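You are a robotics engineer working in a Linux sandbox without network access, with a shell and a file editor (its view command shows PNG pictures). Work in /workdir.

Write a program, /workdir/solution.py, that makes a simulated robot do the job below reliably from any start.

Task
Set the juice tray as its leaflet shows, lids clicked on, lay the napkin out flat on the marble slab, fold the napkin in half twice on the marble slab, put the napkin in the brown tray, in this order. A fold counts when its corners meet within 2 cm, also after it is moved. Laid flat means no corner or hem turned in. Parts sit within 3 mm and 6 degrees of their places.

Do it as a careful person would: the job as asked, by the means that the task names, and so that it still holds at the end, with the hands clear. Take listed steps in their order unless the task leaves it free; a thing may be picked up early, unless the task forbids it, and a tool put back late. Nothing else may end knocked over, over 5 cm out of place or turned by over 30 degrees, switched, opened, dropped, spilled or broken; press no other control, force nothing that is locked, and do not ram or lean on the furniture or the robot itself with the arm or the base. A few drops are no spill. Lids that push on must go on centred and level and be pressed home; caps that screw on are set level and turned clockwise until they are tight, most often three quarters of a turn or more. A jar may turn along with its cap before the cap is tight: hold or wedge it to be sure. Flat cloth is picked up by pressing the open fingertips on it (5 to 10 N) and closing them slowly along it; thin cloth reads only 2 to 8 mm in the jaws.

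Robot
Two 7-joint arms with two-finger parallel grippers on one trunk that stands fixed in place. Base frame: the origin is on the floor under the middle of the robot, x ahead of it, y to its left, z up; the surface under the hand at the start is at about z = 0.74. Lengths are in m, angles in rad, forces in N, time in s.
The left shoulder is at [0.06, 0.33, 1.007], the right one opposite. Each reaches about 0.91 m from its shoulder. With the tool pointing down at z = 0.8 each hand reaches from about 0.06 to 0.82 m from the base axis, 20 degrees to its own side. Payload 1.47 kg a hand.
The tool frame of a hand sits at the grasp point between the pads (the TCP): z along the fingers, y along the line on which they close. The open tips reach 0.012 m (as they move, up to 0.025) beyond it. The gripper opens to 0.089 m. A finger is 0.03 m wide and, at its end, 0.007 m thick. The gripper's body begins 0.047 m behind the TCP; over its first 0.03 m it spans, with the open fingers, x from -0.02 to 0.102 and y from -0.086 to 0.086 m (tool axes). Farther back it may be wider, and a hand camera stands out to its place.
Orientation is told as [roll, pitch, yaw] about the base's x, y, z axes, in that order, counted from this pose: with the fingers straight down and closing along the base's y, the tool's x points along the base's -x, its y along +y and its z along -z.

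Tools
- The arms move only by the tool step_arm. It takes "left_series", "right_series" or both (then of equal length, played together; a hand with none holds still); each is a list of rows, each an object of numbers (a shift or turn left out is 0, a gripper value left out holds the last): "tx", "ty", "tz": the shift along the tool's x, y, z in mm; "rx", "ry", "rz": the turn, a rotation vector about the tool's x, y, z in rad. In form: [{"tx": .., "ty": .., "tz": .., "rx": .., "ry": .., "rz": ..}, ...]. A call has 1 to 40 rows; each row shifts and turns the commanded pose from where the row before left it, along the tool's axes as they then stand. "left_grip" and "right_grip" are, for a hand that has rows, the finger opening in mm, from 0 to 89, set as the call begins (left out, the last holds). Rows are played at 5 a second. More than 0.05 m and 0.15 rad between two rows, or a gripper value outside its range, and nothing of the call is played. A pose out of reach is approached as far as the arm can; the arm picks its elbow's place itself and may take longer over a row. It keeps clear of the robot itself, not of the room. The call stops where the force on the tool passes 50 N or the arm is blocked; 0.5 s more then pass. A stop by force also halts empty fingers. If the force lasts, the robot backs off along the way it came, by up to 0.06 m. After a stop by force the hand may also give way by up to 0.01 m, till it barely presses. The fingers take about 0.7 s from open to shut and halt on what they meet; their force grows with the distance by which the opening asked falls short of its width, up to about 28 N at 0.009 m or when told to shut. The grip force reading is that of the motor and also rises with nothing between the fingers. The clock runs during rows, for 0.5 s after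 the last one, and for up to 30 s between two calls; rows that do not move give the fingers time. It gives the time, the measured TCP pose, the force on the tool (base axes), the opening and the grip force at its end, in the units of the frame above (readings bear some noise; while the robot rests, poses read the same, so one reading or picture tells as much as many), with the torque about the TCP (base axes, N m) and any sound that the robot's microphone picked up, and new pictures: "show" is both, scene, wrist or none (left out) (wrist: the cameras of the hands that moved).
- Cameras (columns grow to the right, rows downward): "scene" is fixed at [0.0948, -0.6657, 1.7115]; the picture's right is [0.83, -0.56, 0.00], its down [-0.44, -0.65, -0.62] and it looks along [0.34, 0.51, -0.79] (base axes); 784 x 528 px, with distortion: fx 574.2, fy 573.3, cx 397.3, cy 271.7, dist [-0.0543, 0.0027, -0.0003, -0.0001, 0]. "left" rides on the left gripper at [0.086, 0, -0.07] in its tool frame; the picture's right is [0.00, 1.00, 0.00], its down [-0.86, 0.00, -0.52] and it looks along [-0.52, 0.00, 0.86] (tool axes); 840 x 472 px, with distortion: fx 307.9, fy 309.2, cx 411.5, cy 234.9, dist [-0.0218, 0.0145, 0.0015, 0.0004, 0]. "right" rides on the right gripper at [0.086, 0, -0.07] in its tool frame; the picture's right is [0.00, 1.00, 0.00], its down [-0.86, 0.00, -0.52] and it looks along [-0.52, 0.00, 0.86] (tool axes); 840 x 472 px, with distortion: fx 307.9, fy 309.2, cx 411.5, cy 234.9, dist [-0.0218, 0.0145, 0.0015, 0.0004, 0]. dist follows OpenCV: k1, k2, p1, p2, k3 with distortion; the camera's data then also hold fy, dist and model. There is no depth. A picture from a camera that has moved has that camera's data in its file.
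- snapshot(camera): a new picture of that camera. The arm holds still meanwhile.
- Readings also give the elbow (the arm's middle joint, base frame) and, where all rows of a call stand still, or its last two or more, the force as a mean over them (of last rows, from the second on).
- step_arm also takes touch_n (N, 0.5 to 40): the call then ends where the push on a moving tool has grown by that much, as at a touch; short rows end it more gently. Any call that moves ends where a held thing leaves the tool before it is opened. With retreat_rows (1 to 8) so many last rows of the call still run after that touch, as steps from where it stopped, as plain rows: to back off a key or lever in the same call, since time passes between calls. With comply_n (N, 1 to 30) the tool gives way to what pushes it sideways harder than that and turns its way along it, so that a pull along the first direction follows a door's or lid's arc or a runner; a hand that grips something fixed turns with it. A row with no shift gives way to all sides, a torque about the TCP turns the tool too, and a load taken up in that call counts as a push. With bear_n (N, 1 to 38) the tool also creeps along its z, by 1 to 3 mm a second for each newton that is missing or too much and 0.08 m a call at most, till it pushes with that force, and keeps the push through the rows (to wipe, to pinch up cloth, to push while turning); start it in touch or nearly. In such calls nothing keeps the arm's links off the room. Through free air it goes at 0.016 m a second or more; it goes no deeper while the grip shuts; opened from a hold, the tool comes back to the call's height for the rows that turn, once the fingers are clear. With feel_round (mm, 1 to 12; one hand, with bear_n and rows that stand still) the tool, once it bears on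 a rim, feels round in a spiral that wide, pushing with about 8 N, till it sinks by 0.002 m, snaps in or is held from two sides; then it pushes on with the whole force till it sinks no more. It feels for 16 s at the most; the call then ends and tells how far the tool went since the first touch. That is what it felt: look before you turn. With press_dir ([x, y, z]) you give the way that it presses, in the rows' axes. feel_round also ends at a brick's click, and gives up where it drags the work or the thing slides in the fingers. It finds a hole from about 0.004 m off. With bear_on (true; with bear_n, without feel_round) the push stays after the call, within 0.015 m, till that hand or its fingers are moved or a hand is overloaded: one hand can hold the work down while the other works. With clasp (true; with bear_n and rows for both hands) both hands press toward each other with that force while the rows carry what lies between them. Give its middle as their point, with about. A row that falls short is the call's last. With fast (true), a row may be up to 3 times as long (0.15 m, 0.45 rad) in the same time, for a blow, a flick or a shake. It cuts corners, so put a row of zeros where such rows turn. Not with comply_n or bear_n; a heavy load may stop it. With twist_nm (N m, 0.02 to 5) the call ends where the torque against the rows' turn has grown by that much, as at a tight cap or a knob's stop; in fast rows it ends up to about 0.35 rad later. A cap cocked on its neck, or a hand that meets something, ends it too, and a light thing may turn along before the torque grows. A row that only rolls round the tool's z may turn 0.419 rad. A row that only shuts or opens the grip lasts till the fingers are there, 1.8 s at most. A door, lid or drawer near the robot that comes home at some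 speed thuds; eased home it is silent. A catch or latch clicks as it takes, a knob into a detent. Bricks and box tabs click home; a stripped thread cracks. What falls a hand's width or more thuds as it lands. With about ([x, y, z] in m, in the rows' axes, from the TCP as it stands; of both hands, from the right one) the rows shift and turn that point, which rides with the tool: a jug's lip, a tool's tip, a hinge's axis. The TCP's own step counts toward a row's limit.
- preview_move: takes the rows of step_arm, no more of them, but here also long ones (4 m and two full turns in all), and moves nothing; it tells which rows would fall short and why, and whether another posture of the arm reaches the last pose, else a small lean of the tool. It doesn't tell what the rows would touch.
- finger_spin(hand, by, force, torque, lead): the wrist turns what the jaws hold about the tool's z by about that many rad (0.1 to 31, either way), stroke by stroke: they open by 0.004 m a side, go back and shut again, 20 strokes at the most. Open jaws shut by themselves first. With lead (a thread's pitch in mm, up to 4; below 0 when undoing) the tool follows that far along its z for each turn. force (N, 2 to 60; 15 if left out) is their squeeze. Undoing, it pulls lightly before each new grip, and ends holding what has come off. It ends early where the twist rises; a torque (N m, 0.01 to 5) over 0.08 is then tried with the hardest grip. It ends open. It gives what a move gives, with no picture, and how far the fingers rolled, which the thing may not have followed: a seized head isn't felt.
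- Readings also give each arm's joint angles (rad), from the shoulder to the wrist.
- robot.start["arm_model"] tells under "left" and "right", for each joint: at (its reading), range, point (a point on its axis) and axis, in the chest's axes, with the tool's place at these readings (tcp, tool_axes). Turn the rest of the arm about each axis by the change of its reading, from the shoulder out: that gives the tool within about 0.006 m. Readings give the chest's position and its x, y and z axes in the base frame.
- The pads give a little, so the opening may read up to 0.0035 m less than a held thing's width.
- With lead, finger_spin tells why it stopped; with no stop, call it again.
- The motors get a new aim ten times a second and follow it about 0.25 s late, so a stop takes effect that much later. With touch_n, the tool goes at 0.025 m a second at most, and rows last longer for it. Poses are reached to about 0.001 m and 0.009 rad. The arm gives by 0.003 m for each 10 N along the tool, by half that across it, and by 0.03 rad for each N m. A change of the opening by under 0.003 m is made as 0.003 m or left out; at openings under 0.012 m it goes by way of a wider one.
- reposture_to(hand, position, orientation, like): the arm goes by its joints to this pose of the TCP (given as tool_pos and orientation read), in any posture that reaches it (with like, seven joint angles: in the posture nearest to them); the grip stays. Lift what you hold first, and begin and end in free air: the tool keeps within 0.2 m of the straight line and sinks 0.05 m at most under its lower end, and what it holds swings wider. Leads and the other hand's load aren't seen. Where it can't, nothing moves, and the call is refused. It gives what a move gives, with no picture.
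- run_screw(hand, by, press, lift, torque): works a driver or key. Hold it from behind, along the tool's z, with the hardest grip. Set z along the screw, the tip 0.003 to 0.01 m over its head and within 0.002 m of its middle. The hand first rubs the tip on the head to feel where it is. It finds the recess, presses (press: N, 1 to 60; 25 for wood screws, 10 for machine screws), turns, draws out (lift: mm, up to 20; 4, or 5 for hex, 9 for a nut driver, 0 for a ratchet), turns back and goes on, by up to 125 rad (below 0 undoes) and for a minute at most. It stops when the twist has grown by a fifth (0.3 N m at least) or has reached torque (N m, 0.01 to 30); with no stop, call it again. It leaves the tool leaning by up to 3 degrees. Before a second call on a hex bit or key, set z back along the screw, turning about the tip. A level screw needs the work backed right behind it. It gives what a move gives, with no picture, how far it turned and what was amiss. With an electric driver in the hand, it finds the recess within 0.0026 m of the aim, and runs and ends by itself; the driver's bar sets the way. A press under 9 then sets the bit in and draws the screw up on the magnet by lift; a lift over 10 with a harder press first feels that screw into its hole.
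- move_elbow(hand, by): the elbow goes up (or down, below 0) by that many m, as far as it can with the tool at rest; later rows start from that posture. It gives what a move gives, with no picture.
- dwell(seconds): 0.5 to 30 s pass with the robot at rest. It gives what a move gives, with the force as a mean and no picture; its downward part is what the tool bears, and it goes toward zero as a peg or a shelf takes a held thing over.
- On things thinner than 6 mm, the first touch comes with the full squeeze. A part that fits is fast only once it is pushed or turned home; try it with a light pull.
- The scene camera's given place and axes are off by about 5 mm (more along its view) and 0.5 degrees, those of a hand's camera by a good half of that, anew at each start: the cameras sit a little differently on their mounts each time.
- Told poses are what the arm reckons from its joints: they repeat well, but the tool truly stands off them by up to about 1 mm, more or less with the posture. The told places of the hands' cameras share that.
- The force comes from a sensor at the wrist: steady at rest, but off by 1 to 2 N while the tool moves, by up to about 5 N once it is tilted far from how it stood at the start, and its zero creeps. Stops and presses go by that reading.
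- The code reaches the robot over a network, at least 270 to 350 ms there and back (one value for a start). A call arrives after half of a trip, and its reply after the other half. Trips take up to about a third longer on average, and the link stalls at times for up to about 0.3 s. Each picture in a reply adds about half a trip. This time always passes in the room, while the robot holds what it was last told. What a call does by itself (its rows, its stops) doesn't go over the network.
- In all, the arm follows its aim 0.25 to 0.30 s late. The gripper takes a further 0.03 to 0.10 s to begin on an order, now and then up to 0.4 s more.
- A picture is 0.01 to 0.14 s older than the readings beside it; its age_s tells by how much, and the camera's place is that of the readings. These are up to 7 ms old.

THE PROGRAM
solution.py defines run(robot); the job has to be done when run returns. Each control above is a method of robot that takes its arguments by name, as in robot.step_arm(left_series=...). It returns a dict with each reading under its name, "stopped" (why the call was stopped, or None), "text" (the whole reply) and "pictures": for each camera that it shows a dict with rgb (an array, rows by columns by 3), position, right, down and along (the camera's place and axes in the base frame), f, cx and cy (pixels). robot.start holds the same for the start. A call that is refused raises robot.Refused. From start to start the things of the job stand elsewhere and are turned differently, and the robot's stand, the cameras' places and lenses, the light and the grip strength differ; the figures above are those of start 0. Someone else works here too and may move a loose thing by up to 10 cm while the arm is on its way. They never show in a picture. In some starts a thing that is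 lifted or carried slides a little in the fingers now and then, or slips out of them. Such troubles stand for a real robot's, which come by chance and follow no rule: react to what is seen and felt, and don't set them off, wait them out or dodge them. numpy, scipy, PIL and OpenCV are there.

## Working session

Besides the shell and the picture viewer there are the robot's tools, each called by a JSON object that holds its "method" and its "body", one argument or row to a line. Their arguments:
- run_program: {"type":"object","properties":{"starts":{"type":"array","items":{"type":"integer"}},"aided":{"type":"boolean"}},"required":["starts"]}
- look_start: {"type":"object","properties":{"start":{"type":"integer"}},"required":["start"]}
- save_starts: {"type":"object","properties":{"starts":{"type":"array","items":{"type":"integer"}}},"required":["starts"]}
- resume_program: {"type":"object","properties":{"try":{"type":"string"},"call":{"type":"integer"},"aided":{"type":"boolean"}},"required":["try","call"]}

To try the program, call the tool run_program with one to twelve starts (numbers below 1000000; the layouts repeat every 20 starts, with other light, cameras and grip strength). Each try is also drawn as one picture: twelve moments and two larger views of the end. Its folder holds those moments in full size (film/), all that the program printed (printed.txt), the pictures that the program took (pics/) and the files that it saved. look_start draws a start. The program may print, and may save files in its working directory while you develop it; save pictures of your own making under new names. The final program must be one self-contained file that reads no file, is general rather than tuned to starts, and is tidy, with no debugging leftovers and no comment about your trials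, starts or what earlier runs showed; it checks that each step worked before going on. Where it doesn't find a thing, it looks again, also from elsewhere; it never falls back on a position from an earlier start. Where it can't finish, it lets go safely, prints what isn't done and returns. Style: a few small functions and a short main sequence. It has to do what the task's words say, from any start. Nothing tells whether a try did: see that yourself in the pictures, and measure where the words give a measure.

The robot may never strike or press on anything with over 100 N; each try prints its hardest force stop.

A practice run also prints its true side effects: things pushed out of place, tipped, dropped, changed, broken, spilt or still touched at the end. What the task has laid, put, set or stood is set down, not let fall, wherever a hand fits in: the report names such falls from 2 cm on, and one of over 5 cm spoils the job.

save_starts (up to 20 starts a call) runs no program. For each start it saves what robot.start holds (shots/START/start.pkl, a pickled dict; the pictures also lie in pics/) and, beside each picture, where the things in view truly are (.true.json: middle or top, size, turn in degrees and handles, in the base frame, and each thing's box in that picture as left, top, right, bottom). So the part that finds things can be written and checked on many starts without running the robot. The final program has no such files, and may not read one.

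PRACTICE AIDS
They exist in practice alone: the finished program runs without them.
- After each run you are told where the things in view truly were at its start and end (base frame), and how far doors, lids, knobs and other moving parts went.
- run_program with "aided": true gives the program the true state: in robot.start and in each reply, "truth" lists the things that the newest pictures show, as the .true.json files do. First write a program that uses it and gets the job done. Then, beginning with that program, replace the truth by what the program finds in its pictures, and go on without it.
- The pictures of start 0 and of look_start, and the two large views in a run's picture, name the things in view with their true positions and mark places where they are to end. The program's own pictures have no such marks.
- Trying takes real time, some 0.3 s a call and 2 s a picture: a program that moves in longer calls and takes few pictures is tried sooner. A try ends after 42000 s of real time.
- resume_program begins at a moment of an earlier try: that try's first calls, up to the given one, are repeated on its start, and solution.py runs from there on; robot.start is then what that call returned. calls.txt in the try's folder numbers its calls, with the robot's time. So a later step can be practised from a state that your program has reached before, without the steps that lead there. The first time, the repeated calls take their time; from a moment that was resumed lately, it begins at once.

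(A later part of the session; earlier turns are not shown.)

```bash
cd /workdir && ls && ls src good && wc -l src/*.py
```

```text
dev
good
pics
runs
shots
solution.py
src
start0
good:
sol_054.py
sol_067.py
sol_076.py
src_054
src_057
src_060
src_066
src_076

src:
a_core.py
b_see.py
build.py
c_tray.py
d_napkin.py
hooks.py
z_main.py
  213 src/a_core.py
  183 src/b_see.py
   12 src/build.py
  556 src/c_tray.py
  456 src/d_napkin.py
   98 src/hooks.py
   18 src/z_main.py
 1536 total
```

```bash
cd /workdir && cat src/c_tray.py
```

```text
# ---------------------------------------------------------------- finding the tray's parts

@dataclass(eq=False)
class Kind:
    """A round thing: its edges, where its colour is read, its size and how it is held."""
    edges: np.ndarray
    skin: np.ndarray
    radius: float
    height: float
    foot: float = TABLE           # the level on which it stands at first
    grip: float = 0.0             # fingertips above its base
    opening: float = 0.0
    sink: float = 0.0             # from clear above its place down into it


TRAY_FLOOR = 0.746
RING_SPACING = 0.0655
SHAKER = Kind(np.r_[circle(10, 53.5, 16), arc(14.7, 42, 8), arc(14.7, 49.5, 8), arc(15, 0, 10), flanks((15, 5), (15, 38), 4)],
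              np.r_[arc(14.5, 15, 4), arc(14.5, 30, 4)], 0.015, 0.054, grip=0.026, opening=0.055, sink=0.036)
CUP = Kind(np.r_[circle(27, 85, 20), circle(23.7, 85, 20), arc(22.5, 0.5, 10), flanks((23, 10), (26.5, 75), 5)],
           np.r_[arc(25, 40, 8), circle(25.3, 85, 8), circle(22, 70, 8)], 0.027, 0.085, grip=0.055, opening=0.08, sink=0.036)
LID = Kind(np.r_[circle(28.8, 13.5, 24), arc(29, 6, 8), circle(10.8, 28, 14), arc(11, 14, 6), circle(4.75, 26, 10)],
           np.r_[circle(20, 14, 12), arc(11, 21, 4)], 0.029, 0.028, grip=0.0155, opening=0.045, sink=0.022)
STRAW = Kind(np.r_[circle(2.8, 145, 14), circle(4, 145, 6), flanks((4, 50), (4, 135), 6)],
             arc(4, 90, 4), 0.004, 0.145, foot=0.748, grip=0.117, opening=0.032, sink=0.125)
BEAKER = Kind(np.r_[circle(27, 55, 16), circle(24, 55, 16), flanks((24, 5), (27, 50), 3)], arc(25, 30, 6), 0.027, 0.055)
PUSHER = Kind(np.r_[circle(10.5, 82, 12), circle(20, 50, 14), flanks((13, 55), (13, 78), 3)], circle(7, 82, 6), 0.02, 0.082)
WIDE_RING = Kind(np.r_[circle(29, 13, 20), circle(24.5, 11, 20)], circle(27, 13, 8), 0.029, 0.014, foot=TRAY_FLOOR)
SMALL_RING = Kind(np.r_[circle(20, 12, 16), circle(16, 8, 16)], circle(18, 13, 8), 0.02, 0.014, foot=TRAY_FLOOR)

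ORANGE, GREEN, WHITE = vec(0.58, -1.1), vec(-0.45, -0.85), vec(0.17, -0.27)    # log of red and of blue over green
LOOSE = {"shaker": (SHAKER, WHITE), "orange cup": (CUP, ORANGE), "green cup": (CUP, GREEN),
         "orange lid": (LID, ORANGE), "green lid": (LID, GREEN), "first straw": (STRAW, None),
         "second straw": (STRAW, None), "beaker": (BEAKER, None), "pusher": (PUSHER, None)}
THINGS = {**LOOSE, "near ring": (WIDE_RING, None), "middle ring": (SMALL_RING, None), "far ring": (WIDE_RING, None)}

# The leaflet: each part, what it goes into or onto, and the level of its base there.
LEAFLET = (("shaker", "middle ring", TRAY_FLOOR), ("orange cup", "near ring", TRAY_FLOOR),
           ("green cup", "far ring", TRAY_FLOOR), ("orange lid", "orange cup", 0.825),
           ("green lid", "green cup", 0.825), ("first straw", "orange lid", 0.75), ("second straw", "green lid", 0.75))


def off_tint(colours, tint):
    red, green, blue = np.moveaxis(np.log(colours), -1, 0)
    return np.hypot(red - green - tint[0], 0.5 * (blue - green - tint[1]))


def off_colour(views, name, base, axis=UP):
    """How far the colour of what is seen at base lies from that of the named thing."""
    kind, tint = THINGS[name]
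    samples = [view.colours(view.posed(kind.skin, base[None], axis)[:, :, 0]) for view in views]
    samples = np.concatenate([colours[seen] for colours, seen in samples])
    return 0.0 if tint is None or not len(samples) else off_tint(np.median(samples, 0), tint)


@dataclass
class Fallen:
    """A part that no longer stands: how it looks and how it is stood up."""
    edges: list                   # as seen from sides between its top and its base
    on: np.ndarray                # where its colour is read
    beside: np.ndarray            # where the ground's is
    grips: tuple                  # where it may be held, from its base
    swing: float                  # how far the hand may pitch to stand it on the table
    rocks_back: float             # the tilt from which it stands up by itself
    rest: float = np.pi / 2       # the tilt at which it lies still


GREY = vec(0.02, -0.14)
LID_SIDE = np.r_[arc(29, 6, 10), arc(29, 13.5, 10), arc(23.5, 0, 10), arc(10.8, 28, 6), flanks((10.8, 15), (10.8, 28), 3),
                 flanks((29, 6), (29, 13.5), 2)]
LID_BELOW = np.r_[circle(29, 6, 24), circle(23.5, 0, 16), circle(20.5, 0, 14), circle(4.75, 6, 8), arc(29, 13.5, 8)]
FALLEN = {
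    SHAKER: Fallen([np.r_[arc(10, 53.5, 4), arc(14.7, 49.5, 4), arc(15, 42, 8), arc(15, 0, 8), flanks((15, 2), (15, 42), 8)]],
                   flanks((9, 2), (9, 42), 6), flanks((19, 2), (19, 42), 6), (0.036,), 1.3, 0.32),
    CUP: Fallen([np.r_[CUP.edges[:40:2], arc(27, 85, 6), arc(22.5, 0, 12), flanks((22.7, 3), (27, 82), 12)]],
                flanks((17, 3), (21, 82), 6), flanks((28, 3), (32, 82), 6), (0.055,), 1.4, 0.3),
    LID: Fallen([LID.edges, LID_SIDE, LID_BELOW], circle(24, 10, 12), circle(34, 10, 12), (0.01,), 1.3, 1.4, np.pi),
    STRAW: Fallen([np.r_[arc(4, 0, 3), arc(4, 145, 3), flanks((4, 0), (4, 145), 14)]],
                  flanks((1, 0), (1, 145), 10), flanks((8, 0), (8, 145), 10), (0.1, 0.12, 0.08, 0.136), 1.62, 0.0)}


def tinge(view, name, points):
    """How far the colours at a table of points lie from that of the named part when it has fallen."""
    kind, tint = LOOSE[name]
    off = off_tint(view.colours(points)[0], tint if kind in (CUP, LID) else GREY)
    return np.where(view.shows(view.pixels(points), 0.8), np.minimum(off, 0.45), 0.3)


def likeness(views, name, middles, axes):
    """How well the views bear out each pose of a part, by its edges and by its colour against the ground."""
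    kind, total = LOOSE[name][0], 0
    looks, bases = FALLEN[kind], middles - axes * kind.height / 2
    for view in views:
        side = (len(looks.edges) * (1 + (unit(middles - view.origin) * axes).sum(-1)) / 2).astype(int)
        edges = np.choose(side, [view.match(shape, bases, axes)[0] for shape in looks.edges], mode="clip")
        own, ground = (tinge(view, name, view.posed(spots, bases, axes)[:, :, 0]) for spots in (looks.on, looks.beside))
        total += edges + ground.reshape(len(bases), 2, -1).mean(-1).min(-1) - 1.5 * own.mean(-1)
    return total / len(views)


def any_pose(views, name, area, others):
    """The best score, middle and axis of a part lying any way round: random poses at spots of its colour, refined."""
    def taken(points):
        return sum((apart(points, base) < radius + 0.003) & (points[..., 2] < top + lowest - TABLE - 0.008)
                   for base, radius, top in others)

    kind, chance = LOOSE[name][0], np.random.default_rng(0)
    lowest, span = TABLE + min(kind.radius, kind.height / 2), 0.1 if kind is LID else 0.03
    spots = np.array([lattice(*area, 0.003, lowest + span * part ** 2) for part in np.linspace(0, 1, 12)])
    off = np.array([sum(tinge(view, name, level) for view in views) for level in spots])
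    off -= 0.5 * ndimage.uniform_filter(off, 3 + int(1000 * kind.radius), axes=(1, 2))
    middles = spots.reshape(-1, 1, 3)[(off + 9 * taken(spots)).ravel().argsort()[:3000]].repeat(8, 1)
    axes = unit(chance.normal(size=middles.shape) * (1, 1, 1 if kind is LID else 0.15))
    axes[:, 0] = UP
    for spread in 0.012 * 0.87 ** np.arange(22):
        scores = likeness(views, name, middles.reshape(-1, 3), axes.reshape(-1, 3)).reshape(len(middles), -1) - taken(middles)
        kept = np.argsort(-scores.max(1))[:min(4 + 2 * len(middles) // 3, 600)]
        middles, axes = (each[kept, scores.argmax(1)[kept], None] for each in (middles, axes))
        sizes = np.linspace(0, spread, 5000 // len(kept))[:, None]
        shift, turn, along, flip = np.split(sizes * chance.normal(size=(len(kept), len(sizes), 8)), (3, 6, 7), -1)
        middles = np.clip(middles + shift + axes * along * kind.height / 0.05, at(area[0], lowest - 0.001), at(area[1], 1))
        axes = unit(axes + turn / max(kind.height / 2, kind.radius)) * np.where(flip > spread / 2, -1, 1)
    return scores.max(), middles[0, 0], axes[0, 0]


class Scene:
    """Where the tray's parts and their neighbours stand, as the right hand's camera has seen them."""

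    def __init__(self, rig, slab):
        self.rig, self.slab, self.surveys = rig, slab, 0
        self.places, self.tilted, self.set, self.misses = {}, {}, [], []
        self.area = slab + (-0.2, -0.78), slab + (0.3, -0.08)
        self.free = slab + (-0.22, -0.65), slab + (0.25, 0.2)       # where a fallen part can be gripped

    def overview(self):
        """Views along the table, from other sides each time."""
        swing = (0, 0.6, -0.6)[self.surveys % 3]
        self.surveys += 1
        self.rig.rise("right", 1.0)
        self.rig.reposture("right", at(self.slab + (0, -0.2), 1.05), 4.4)
        tag('survey')  #D
        return [self.rig.look("right", reaching("right", at(self.slab + (0, y), 1.03), yaw + swing))
                for y, yaw in ((-0.18, 4.71), (-0.45, 4.71), (-0.64, 1.57), (-0.38, 1.57))]

    def choose(self, name, views, peaks):
        """Takes the best of the peaks that has the thing's colour and is not another thing."""
        others = [self.places[other] for other in LOOSE if other != name and other in self.places]
        free = [(score - 0.25 * off_colour(views, name, base), base) for score, base in peaks
                if all(apart(base, other) > 0.02 for other in others)]
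        score, base = max(free, key=lambda peak: peak[0], default=(0, None))
        log('   choose', name, round(score, 2), mm(base), err(name, base), np.round(sorted([f[0] for f in free])[-3:-1], 2))  #D
        if score > 0.22:
            self.places[name] = at(base, TRAY_FLOOR) if self.is_on_tray(base) else base

    def is_on_tray(self, place):
        if "middle ring" not in self.places:
            return False
        middle, along = self.tray()
        return abs((place[:2] - middle) @ along) < 0.1 and -0.21 < (place[:2] - middle) @ (-along[1], along[0]) < 0.1

    def tray(self):
        """The middle of the tray's napkin compartment, and the direction of its row of rings."""
        along = unit((self.places["far ring"] - self.places["near ring"])[:2])
        return self.places["middle ring"][:2] + 0.1575 * vec(-along[1], along[0]), along

    def survey(self):
        """Finds the rings and all that has not been set yet."""
        views = self.overview()
        rings = scan(views, WIDE_RING.edges, lattice(*self.area, 0.002, TRAY_FLOOR))
        pairs = [(first + second, near, far) for first, near in rings for second, far in rings
                 if abs(apart(near, far) - 2 * RING_SPACING) < 0.008 and far[0] - near[0] > 0.1]
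        score, near, far = max(pairs, key=lambda pair: pair[0], default=(0, None, None))
        log('   rings', round(score, 2), near, far)  #D
        if score > 0.8:
            self.places.update({"near ring": near, "middle ring": (near + far) / 2, "far ring": far})
        wanted = [name for name in LOOSE if name not in self.set and name not in self.tilted]
        self.places = {name: place for name, place in self.places.items() if name not in wanted}
        peaks = {kind: scan(views, kind.edges, lattice(*self.area, 0.002, kind.foot))
                 for kind in {LOOSE[name][0] for name in wanted}}
        for name in wanted:
            self.choose(name, views, peaks[LOOSE[name][0]])

    def search(self, name, centre):
        """Looks from three sides for a thing that has been moved or has fallen near a place."""
        centre, kind = centre[:2], LOOSE[name][0]
        area = centre - 0.18, centre + 0.18
        self.places.pop(name, None)
        self.rig.rise("right", 1.0)
        tag('search' + name)  #D
        yaws = bearing("right", centre) + vec(1.1, np.pi, 5.2)
        views = [self.rig.look("right", reaching("right", at(centre - 0.02 * towards(yaw), 0.98), yaw)) for yaw in yaws]
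        score, middle, axis = any_pose(views, name, np.clip(area, *self.free), self.obstacles(name))
        log('NOTE any', round(score, 2), mm(middle), 'tilt', round(np.degrees(np.arccos(axis[2]))), truth(name, middle))  #D
        if score > 0.5 and name not in self.set and (axis[2] < 0.98 or kind is LID):
            self.places[name] = middle - axis * kind.height / 2
            if axis[2] < 0.98:
                self.tilted[name] = axis
        else:
            self.choose(name, views, [peak for foot in {kind.foot, TABLE}
                                      for peak in scan(views, kind.edges, lattice(*area, 0.002, foot))])

    def sight(self, name, view, base, reach):
        """The place of a thing that the view shows upright within reach of base, or None."""
        found, score = refine([view], THINGS[name][0].edges, base, reach)
        log('   sight', name, round(score, 2), round(off_colour([view], name, found), 2), mm(found - base, 1), err(name, found))  #D
        return found if score - 0.45 * off_colour([view], name, found) ** 2 > 0.33 else None

    def measure(self, name, base, yaw):
        """Looks at a thing from straight above; gives its place, or None if it is not there."""
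        self.rig.rise("right", 0.94)
        tag('over' + name)  #D
        tip = base[:2] + 0.055 * towards(yaw)
        tip += max(0.235 - apart(tip, SHOULDER["right"]), 0) * unit(tip - SHOULDER["right"])
        return self.sight(name, self.rig.look("right", reaching("right", at(tip, 0.92), yaw)), base, 0.012)

    def swap_straws(self):
        """Lets a standing straw go first where the other has fallen, which makes room for the hand."""
        first, second = "first straw", "second straw"
        if first in self.tilted and second in self.places and second not in self.tilted:
            self.places[first], self.places[second] = self.places[second], self.places[first]
            self.tilted[second] = self.tilted.pop(first)

    def locate(self, name, choose_yaw):
        """A thing's exact place and the yaw from which it was seen; searches anew where it is missing."""
        for attempt in range(6):
            self.swap_straws()
            if name in self.tilted:
                return self.places[name], None
            if name in self.places:
                yaw = choose_yaw(self.places[name])
                found = self.measure(name, self.places[name], yaw)
                if found is not None:
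                    self.places[name] = found
                    return found, yaw
            if attempt == 0 and name in self.places and name in LOOSE:
                self.search(name, self.places[name])
            elif attempt in (2, 4) and name in LOOSE:
                self.search(name, any_pose(self.overview(), name, self.free, self.obstacles(name))[1])
            else:
                self.survey()
        raise Trouble(f"the {name} was not found")

    def obstacles(self, but):
        return [(self.places[name], kind.radius, self.places[name][2] + kind.height)
                for name, (kind, _) in LOOSE.items() if name != but and name in self.places]

    def safe_level(self, name, start, goal, lowest, hang, reach):
< truncated lines 248-270 >
...leaves the most room to hold the named part at base."""
        kind, (position, axes) = LOOSE[name][0], self.rig.aim["right"]
        now, out = wrist_turn("right", position, yaw_and_lean(axes)[0]), bearing("right", base)
        turns = [np.pi] if apart(base[:2], SHOULDER["right"]) < 0.232 else np.arange(0.6, 5.75, 0.13)
        rooms = [self.room(name, base + kind.grip * UP, frame(out + turn), kind.opening) - 0.001 * abs(turn - now)
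                 for turn in turns]
        return out + turns[np.argmax(rooms)]


# ---------------------------------------------------------------- setting the tray

PADS = 0.012                      # the middle of the pads' grip beyond the TCP
BOSS = 0.0216                     # the width of a lid's boss
LYING_TURN, STANDING_TURN = 5.4, 4.3    # wrist turns that let the hand lean down to a part, and pitch up with it
NUDGES = [at(size * towards(2 * np.pi * i / count), 0)
          for size, count in ((0, 1), (0.0025, 5), (0.005, 9)) for i in range(count)]


def keep_hold(rig, hand, least):
    if rig.width(hand) < least:
        raise Slipped


class Hold:
    """How a part sits between the right hand's fingers.

    A seating is four numbers: the tool's x and y where the part's axis passes the pads,
    the length of the axis from there to the part's base, and its pitch about the closing line.
    """

    def __init__(self, rig, name, base, axis=UP):
        position, axes = rig.pose("right")
        (x, _, z), pitch = (base - position) @ axes, np.arctan2(axis @ axes[:, 0], -axis @ axes[:, 2])
        self.rig, self.name, self.kind = rig, name, LOOSE[name][0]
        self.seating = vec(x + (z - PADS) * np.tan(pitch), 0, (z - PADS) / np.cos(pitch), pitch)
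        biases = combinations((8, 0.0004), (3, 0.0003), (8, 0.0005), (3, 0.015))
        tag('got' + name)  #D
        self.bias = biases[self.fits(self.seating + biases).argmax()]

    @staticmethod
    def in_tool(seating):
        """The part's base and axis in the tool's frame."""
        x, y, length, pitch = seating.T
        axis = np.stack([np.sin(pitch), 0 * pitch, -np.cos(pitch)], -1)
        return np.stack([x, y, PADS + 0 * x], -1) - (length * axis.T).T, axis

    def fits(self, seatings):
        """How well a new picture bears out each of the seatings."""
        view, (position, axes), (bases, axis) = self.rig.look("right"), self.rig.pose("right"), self.in_tool(seatings)
        return view.match(self.kind.edges, position + bases @ axes.T, axis @ axes.T)[0]

    def check(self):
        """Sees whether the part has slid along the fingers or pivoted between them."""
        keep_hold(self.rig, "right", 0.004)
        changes = combinations((1, 0.0004), (1, 0.0003), (33, 0.0007), (22, 0.015))
        tag('held' + self.name)  #D
        fits = self.fits(self.seating + self.bias + changes)
        best = (fits - (changes != 0) @ (0, 0, 0.08, 0.1)).argmax()
        self.seating += changes[best] * (0, 0, 1, 1)
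        log('   held', self.name, 'slide', mm(changes[best, 2], 1), 'pivot', round(changes[best, 3], 2), 'fit', np.round([fits[best], fits[(changes[:, 2:] == 0).all(1)].max(), fits.max()], 2), 'bias', mm(self.bias, 1), in_truth(self))  #D

    def pose(self, goal, yaw):
        """The hand's pose that stands the part upright at goal."""
        axes = frame(yaw) @ turned((0, self.seating[3], 0))
        return goal - axes @ self.in_tool(self.seating)[0], axes


def fallen_grips(name, base, axis, yaw, lean):
    """The ways to grip a fallen part at one yaw, as fingertips, tool axes, width in the jaws and liking."""
    kind, tilt, axes = LOOSE[name][0], np.arccos(axis[2]), frame(yaw, lean * towards(yaw))
    top_ahead, down = -axis[:2] @ towards(yaw), min(0.012, kind.radius - 0.001) * axes[:, 2]
    liking = (0.015 + lean) * top_ahead + 0.02 * axis[2] - 0.1 * lean * abs(wrist_turn("right", base, yaw) - LYING_TURN)
    if abs(axis @ axes[:, 1]) < 0.12:
        for rank, grip in enumerate(FALLEN[kind].grips):
            yield base + grip * axis + down, axes, 2 * kind.radius, liking - 0.002 * rank
    if kind is SHAKER and abs(axis @ axes[:, 1]) > 0.97 and not lean:
        yield base + kind.height / 2 * axis + down / 2, axes, kind.height, -0.005
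    if kind is LID and tilt < 0.8:
        axes = frame(yaw, -tilt * unit(axis[:2]))
        yield base + kind.grip * axis, axes, BOSS, 0.03 - 0.01 * top_ahead


def best_grip(scene, name, base, axis, lean):
    """The grip that leaves the most room and is least like those that missed; a straw may be taken either way up."""
    def merit(option):
        _, _, tip, axes, width, liking = option
        cosines = np.array([axes[:, 1] @ missed[:, 1] for place, missed in scene.misses if apart(place, tip) < 0.012])
        liking -= 0.04 * (cosines > 0.92).sum() + 0.025 * (cosines < -0.92).sum()
        return liking + scene.room(name, tip, axes, width + 0.022)

    kind = LOOSE[name][0]
    ways_up = [(base, axis), (base + kind.height * axis, -axis)][:1 + (kind is STRAW)]
    yaws = [yaw for yaw in heading(axis) + np.arange(24) * np.pi / 12 if 0.25 < wrist_turn("right", base, yaw) < 6.05]
    return max((way + grip for way in ways_up for yaw in yaws for grip in fallen_grips(name, *way, yaw, lean)), key=merit)[:5]


def grip_fallen(scene, name, base, axis, lean):
    """Grips a fallen part; gives its middle and axis in the tool's frame."""
    rig, kind = scene.rig, LOOSE[name][0]
    base, axis, tip, axes, width = best_grip(scene, name, base, axis, lean)
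    position, axes = reaching("right", tip, *yaw_and_lean(axes))
    over = position - 0.04 * axes[:, 2]
    rig.go("right", (at(over, 0.95), axes), grip=width + 0.022)
    rig.move({"right": [(over, axes), (position, axes)]}, touch_n=5, step=0.005)
    if rig.pose("right")[0][2] < position[2] + width / 2 + 0.003:
        rig.shift(["right"], grip=0, hold=2)
    log('NOTE fallen grip', mm(rig.pose("right")[0] - position), 'w', mm(rig.width("right")), 'lean', round(lean, 1))  #D
    if abs(rig.width("right") - width) > 0.005:
        scene.misses.append((tip, axes))
        raise Slipped
    position, axes = rig.pose("right")
    return (base + axis * kind.height / 2 - position) @ axes, axis @ axes


def put_on_marble(scene, name, middle, axis, turn, swing):
    """Sets a held part down on the free marble with the hand pitched by swing; gives its base and axis there."""
    def over_spot(pitch, gap):
        axes = frame(bearing("right", spot) + turn) @ turned((0, pitch, 0))
        upright = abs(axes @ axis)[2]
        return at(spot, TABLE + gap + upright * kind.height / 2 + np.sqrt(1.001 - upright ** 2) * kind.radius) - axes @ middle, axes

    rig, kind, spot = scene.rig, LOOSE[name][0], scene.slab - (0, 0.02)
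    spot -= max(apart(spot, SHOULDER["right"]) - 0.68, 0) * unit(spot - SHOULDER["right"])
    start, (goal, axes) = rig.aim["right"], over_spot(0, 0)
    reach = np.linalg.norm(middle) + np.hypot(kind.height / 2, kind.radius) + 0.2 * np.linalg.norm(start[1][:2, 2])
    level = scene.safe_level(name, start[0], goal, 0.795, max(goal[2] - TABLE, TIP), reach)
    rig.rise("right", level, step=0.025)
    keep_hold(rig, "right", 0.004)
    log('    level', mm(level))  #D
    rig.go("right", (at(goal, level), axes), step=0.025)
    for pitch in np.linspace(0, swing, 2 + int(abs(swing) / 0.4)):
        keep_hold(rig, "right", 0.004)
        rig.go("right", over_spot(pitch, 0.04), step=0.025)
        log('    elbow', mm(rig.state['right_elbow']), np.round(rig.state['right_joint angles'], 1), rig.force('right'))  #D
        rig.robot.move_elbow(hand="right", by=0.3)
    low = over_spot(swing, 0.012)[0]  #D
    rig.move({"right": [over_spot(swing, 0.012)]}, touch_n=8)
    keep_hold(rig, "right", 0.004)
    rig.shift(["right"], -0.03 * UP, touch_n=3, step=0.002)
    position, axes = rig.pose("right")
    log('NOTE put', 'swing', round(swing, 2), mm(position - low), rig.force("right"), mm(rig.state['right_elbow']), np.round(rig.state['right_joint angles'], 1))  #D
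    rig.shift(["right"], grip=rig.width("right") + 0.024, hold=4)
    rig.rise("right", 1.0, step=0.025)
    return position + axes @ (middle - axis * kind.height / 2), axes @ axis


def stand_up(scene, name):
    """Stands a fallen part up on the marble; where one grip won't do that, it lays it there for a second one."""
    rig, kind, base, axis = scene.rig, LOOSE[name][0], scene.places.pop(name), scene.tilted.pop(name)
    fallen = FALLEN[kind]
    try:
        for lean in (0, 0.5 * (kind is not STRAW)):
            middle, axis = grip_fallen(scene, name, base, axis, lean)
            pitch = np.arctan2(axis[0], -axis[2]) if abs(axis[1]) < 0.9 else -fallen.rest
            if -0.35 < pitch < fallen.swing + fallen.rocks_back:
                base, axis = put_on_marble(scene, name, middle, axis, STANDING_TURN, min(pitch, fallen.swing))
                break
            swing = np.clip(pitch - np.sign(pitch) * fallen.rest, -0.35, fallen.swing)
            turn = STANDING_TURN if swing > 0.5 else LYING_TURN + heading(axis) * (kind is not LID)
            base, axis = put_on_marble(scene, name, middle, axis, turn, swing)
        scene.places[name] = at(base, TABLE)
        rig.reposture("right", at(scene.slab - (0, 0.2), 1.0), np.pi)
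    except Slipped:
        log('NOTE lost')  #D
        rig.shift(["right"], grip=rig.width("right") + 0.02, hold=1)
        scene.search(name, rig.pose("right")[0])


def pick(scene, name):
    """Grips a part where it stands; gives the hold, the place of its base and the tool's yaw."""
    rig, kind = scene.rig, LOOSE[name][0]
    for _ in range(10):
        base, yaw = scene.locate(name, lambda place: scene.best_yaw(name, place))
        if name in scene.tilted:
            stand_up(scene, name)
            continue
        position, axes = reaching("right", base + kind.grip * UP, yaw)
        position += 0.015 * abs(axes[2, 0]) * UP
        over = position + (kind.height - kind.grip + 0.012) * UP
        rig.go("right", (at(over, max(over[2], 0.94)), axes), grip=kind.opening)
        rig.move({"right": [(over, axes)]})
        tag('near' + name)  #D
        if scene.sight(name, rig.look("right"), base, 0.005) is None:
            scene.search(name, base)
            continue
        rig.move({"right": [(position, axes)]}, touch_n=6)
        if rig.pose("right")[0][2] < position[2] + 0.007:
            rig.shift(["right"], grip=0, hold=2)
            log('   gripped', name, mm(rig.width("right"), 1), mm(rig.pose("right")[0] - position, 1), 'room', mm(scene.room(name, base + kind.grip * UP, frame(yaw), kind.opening)))  #D
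            return Hold(rig, name, base), base, yaw
        rig.rise("right", 1.0)
        rig.reposture("right", rig.aim["right"][0], np.pi)
    raise Trouble(f"the {name} could not be gripped")


def carry(scene, hold, goal, yaw):
    """Carries a part, as low as is safe, till it hangs over its goal."""
    rig, kind, start, seat = scene.rig, hold.kind, scene.rig.pose("right"), hold.pose(goal, yaw)
    lowest = max(goal[2] + kind.sink, 0.81 if kind is STRAW else 0.782)
    level = scene.safe_level(hold.name, start[0], goal, lowest, seat[0][2] - goal[2], kind.radius)
    for pose in ((at(start[0], level), start[1]), (at(seat[0], level), seat[1]), (seat[0] + kind.sink * UP, seat[1])):
        keep_hold(rig, "right", 0.004)
        inject(rig, hold, pose)  #D
        rig.go("right", pose, step=0.025)


def lower(hold, goal, yaw):
    """Lowers a part till it rests, giving way where it lands on a slope; gives its height over goal."""
    rig, kind = hold.rig, hold.kind
    rig.rise("right", hold.pose(goal, yaw)[0][2] + kind.sink, step=0.025)
    hold.check()
    position, axes = hold.pose(goal, yaw)
    rig.move({"right": [(position + kind.sink * UP, axes)]}, step=0.025)
    for give_way in (True, False):
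        rig.shift(["right"], (position[2] - 0.012 - rig.aim["right"][0][2]) * UP, touch_n=4, step=0.005)
        keep_hold(rig, "right", 0.004)
        height = rig.pose("right")[0][2] - position[2]
        log('   down', mm(rig.pose("right")[0] - position, 1), rig.force("right"))  #D
        if height < 0.004 or kind is LID or not give_way:
            return height
        rig.shift(["right"], hold=10, bear_n=8, comply_n=1.5)


def click_on(rig, height, snaps):
    """Feels a lid off the cup's rim, then presses ever harder till it is heard to snap; tells whether it did."""
    if height > 0.0035:
        rig.shift(["right"], hold=2, bear_n=8, feel_round=5)
    for force in (12, 24, 38):
        if rig.snaps == snaps:
            rig.shift(["right"], hold=8, bear_n=force, comply_n=2)
    rig.shift(["right"], hold=6, bear_n=2)
    return rig.snaps > snaps


def fit_in(hold, goal, yaw):
    """Seats a part, tapping round its place till it clicks or sinks; tells whether it is home."""
    snaps = hold.rig.snaps
    for nudge in NUDGES:
        height = lower(hold, goal + nudge, yaw)
        if click_on(hold.rig, height, snaps) if hold.kind is LID else height < 0.004:
            return True
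    return False


def set_part(scene, name, onto, level):
    """Puts one part in its place and checks that it sits there; one that will not go in is put back."""
    rig, kind, found = scene.rig, LOOSE[name][0], None
    for _ in range(5):
        if found is None:
            target, yaw = scene.locate(onto, lambda place: scene.best_yaw(name, at(place, level)))
        goal, home = at(target, level), False
        hold, base, first_yaw = pick(scene, name)
        try:
            carry(scene, hold, goal, yaw)
            home = fit_in(hold, goal, yaw)
            if not home:
                carry(scene, hold, base, first_yaw)
                lower(hold, base, first_yaw)
        except Slipped:
            log('   SLIPPED', name, mm(rig.pose("right")[0]))  #D
            print(f"The {name} slipped out of the fingers.")
        let_go = rig.pose("right")[0]
        rig.shift(["right"], grip=max(rig.width("right"), 2 * kind.radius * (kind is not LID)) + 0.02, hold=1)
        found = scene.measure(name, goal, yaw) if apart(let_go, goal) < 0.03 else None
        log('   SET', name, home, None if found is None else mm((found - target)[:2], 1), truth(name, goal))  #D
        if found is None:
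            scene.search(name, let_go)
            continue
        scene.places[name] = found
        if home and apart(found, goal) < 0.008:
            scene.set.append(name)
            return
    raise Trouble(f"the {name} does not sit in its place")


def set_tray(scene):
    for name, onto, level in LEAFLET:
        set_part(scene, name, onto, level)
    scene.rig.park("right")


def check_tray(scene):
    """Looks whether the shaker and the straws, which ride on the lids and cups, are still in their places."""
    scene.rig.park("left")
    for name in ("first straw", "shaker", "second straw"):
        if scene.measure(name, scene.places[name], 1.5 * np.pi) is None:
            raise Trouble(f"the {name} is no longer in its place")
```

```bash
cd /workdir && sed -n 244,275p src/c_tray.py; cat src/z_main.py; cat dev/tb.py; cat dev/tb2.py; cat dev/n1.py; ls runs | tail -20
```

```text
        return [(self.places[name], kind.radius, self.places[name][2] + kind.height)
                for name, (kind, _) in LOOSE.items() if name != but and name in self.places]

    def safe_level(self, name, start, goal, lowest, hang, reach):
        """The level at which the hand clears all on its way, with a part that hangs and reaches out so far."""
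        level = lowest + hang
        for place, radius, top in self.obstacles(name):
            gap = apart(np.linspace(start, goal, 30), place).min() - radius
            level = max(level, top + (0.02 + hang if gap < reach + 0.012 else 0.005 if gap < 0.075 else
                                      -0.035 if gap < 0.14 else -1))
        return level

    def room(self, name, tip, axes, opening):
        """The hand's distance from other things and from the leaflet, as boxes stacked over its fingertips."""
        half, lean, gaps = opening / 2, np.linalg.norm(axes[:2, 2]), [0.035]
        for back, front, wide, rise in ((-0.017, 0.017, half + 0.012, 0), (-0.02, 0.02, half + 0.042, 0.03),
                                        (-0.02, 0.102, 0.086, 0.07), (-0.042, 0.11, 0.086, 0.1)):
            for base, radius, top in self.obstacles(name):
                x, y, z = (at(base, top + 0.006) - tip) @ axes
                if radius * lean - z > rise:
                    gaps.append(np.hypot(max(back - x, x - front, 0), max(abs(y) - wide, 0)) - radius)
            farthest = tip[0] + max(back * axes[0, 0], front * axes[0, 0]) + wide * abs(axes[0, 1]) - rise * axes[0, 2]
            gaps.append(self.slab[0] + 0.245 + 0.7 * (tip[2] + rise - TABLE) - farthest)
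        return min(gaps)

    def best_yaw(self, name, base):
        """The yaw that leaves the most room to hold the named part at base."""
        kind, (position, axes) = LOOSE[name][0], self.rig.aim["right"]
        now, out = wrist_turn("right", position, yaw_and_lean(axes)[0]), bearing("right", base)
        turns = [np.pi] if apart(base[:2], SHOULDER["right"]) < 0.232 else np.arange(0.6, 5.75, 0.13)
        rooms = [self.room(name, base + kind.grip * UP, frame(out + turn), kind.opening) - 0.001 * abs(turn - now)
                 for turn in turns]
def run(robot):
    robot = spy_on(robot)  #D
    rig = Rig(robot)
    try:
        scene = Scene(rig, find_slab(rig))
        log('SLAB', mm(scene.slab), truth('marble slab'))  #D
        set_tray(scene)
        do_napkin(rig, scene.slab, scene.tray()[0])
        check_tray(scene)
        print("The tray is set and the folded napkin lies in it.")
    except (Trouble, robot.Refused) as trouble:
        log(traceback.format_exc()[-400:])  #D
        print(f"Not finished: {trouble}. Any steps after that one are not done either.")
        for hand in HANDS:
            set_down(rig, hand)
    for hand in HANDS:
        rig.park(hand)
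    log('END', f"t={rig.state['time']:.0f}")  #D
from fd import *
import time
R={sol._N[n]:LOOSE[n][0] for n in LOOSE}
ims=[];ls=[]
for label,name,vs,c,th in cases():
    if re.search('058_7 (sh|green c)',label) or sys.argv[1:] and not re.search(sys.argv[1],label): continue
    if label in ls: continue
    kind=LOOSE[name][0]; others=[(np.array(t['centre']),R[n].radius,t['centre'][2]+R[n].height/2) for n in th if n in R and n!=sol._N[name] for t in th[n]]
    sx=th['marble slab'][0]['top'][0] if 'marble slab' in th else {'78':0.465,'82':0.515}.get(label[4:6],0.465)
    t0=time.time(); s,m,a=any_pose(vs,name,(c-0.2,np.minimum(c+0.2,(sx+0.24,9))),others)
    ts=th.get(sol._N[name]); t=min(ts,key=lambda t:np.linalg.norm(m-t['centre'])) if ts else None
    print(label,'%.2f'%s,'tilt %.0f'%np.degrees(np.arccos(a[2])),'' if t is None else f"true {t.get('tilt')} err {mm(m-t['centre'])}",'%.0fs'%(time.time()-t0),flush=True)
    v=vs[1]; ims.append(draw(v,FALLEN[kind].edges[-int((v.origin-m)@a<0)],m-a*kind.height/2,a,55)); ls.append(label)
mont(ims,'m1.png',7,1.0,labels=ls)
from tb import *
ims=[];ls=[]
for label,name,vs,c,th in cases():
    if not re.search('058_[23] shaker|74 shaker|73 second|82 first|058_2 orange',label): continue
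    kind=LOOSE[name][0]; t=th[sol._N[name]][-1 if 'second' in name else 0]; m=np.array(t['centre']); tl=np.radians(t['tilt'])
    A=np.array([at(np.sin(tl)*towards(h),np.cos(tl)) for h in np.arange(0,6.283,0.02)]); O=combinations((2,0.001),(2,0.001),(1,0.001))
    M=(m+O[:,None]+0*A).reshape(-1,3); AA=np.tile(A,(len(O),1)); e,cc=likeness(vs,name,M,AA,True); b=(e+cc).argmax(); m,a=M[b],AA[b]
    base=m-a*kind.height/2; o=''
    for v in vs:
        col=np.log(v.colours(v.posed(BODY[kind][0],base[None],a)[:,:,0])[0][0]); o+=str(np.round(np.median(col[:,[0,2]]-col[:,1:2],0),2))
        ims.append(draw(v,UNDER if kind is LID and (v.origin-m)@a<0 else kind.edges,base,a,60)); ls.append(label[2:])
    print(label,e[b].round(2),cc[b].round(2),o)
mont(ims,'m1.png',6,1.0,labels=ls)
import sys,glob,pickle,json,os
import sol
from sol import *
from mont import mont
def loadpic(fn):
    p=pickle.load(open(fn,'rb')); p['rgb']=cv2.imdecode(p['rgb'],1)[...,::-1].copy(); return p
_View=sol.View
def View(p,fix=None):
    told=np.array([p['right'],p['down'],p['along']]).T
    return _View(p,(np.array(p['position']),told),np.zeros(6) if fix is None else np.array(fix))
def tru(i):
    th={}
    for c in ['scene','left','right']:
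        for t in json.load(open(f'/workdir/shots/{i}/pics/000_{c}.true.json'))['things']: th[t['name']]=t
    return th
def marble(run,h='l'): return [View(loadpic(f),np.zeros(6)) for f in sorted(glob.glob(f'/workdir/runs/{run}/*_{h}_marble.pkl'))]
RUNS={int(d.split('start')[1])%20:os.path.basename(d) for d in sorted(glob.glob('/workdir/runs/03[89]*')+glob.glob('/workdir/runs/040*'))}
if __name__=='__main__':
    ims=[];ls=[]
    for k,run in sorted(RUNS.items()):
        th=tru(k); S=np.array(th['marble slab']['top'][:2] if 'top' in th['marble slab'] else th['marble slab']['centre'][:2])
        nap=[t for n,t in th.items() if 'napkin' in n][0]
        if k==0: print(nap)
        vs=marble(run,'l')+marble(run,'r')
        pts=lattice(S+(-0.2,-0.25),S+(0.45,0.3),0.002,TABLE+0.005)
        top=np.nan_to_num(mosaic(vs,pts)).astype(np.uint8)[...,::-1].copy()
        for i,c in enumerate(nap['own_corners']):
            q=((np.array(c[:2])-pts[0,0,:2])/0.002)[::-1]; cv2.circle(top,tuple(q.astype(int)),2,(0,0,255),-1)
        ims.append(top[::-1,::-1].copy()); ls.append(k)
    mont(ims,'m1.png',5,1.0,labels=ls)
076_start126
076_start127
076_start128
076_start129
076_start130
076_start131
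076_start132
076_start133
076_start134
076_start135
077_start100
077_start101
077_start102
077_start103
077_start107
077_start110
077_start111
077_start114
077_start115
077_start125
```

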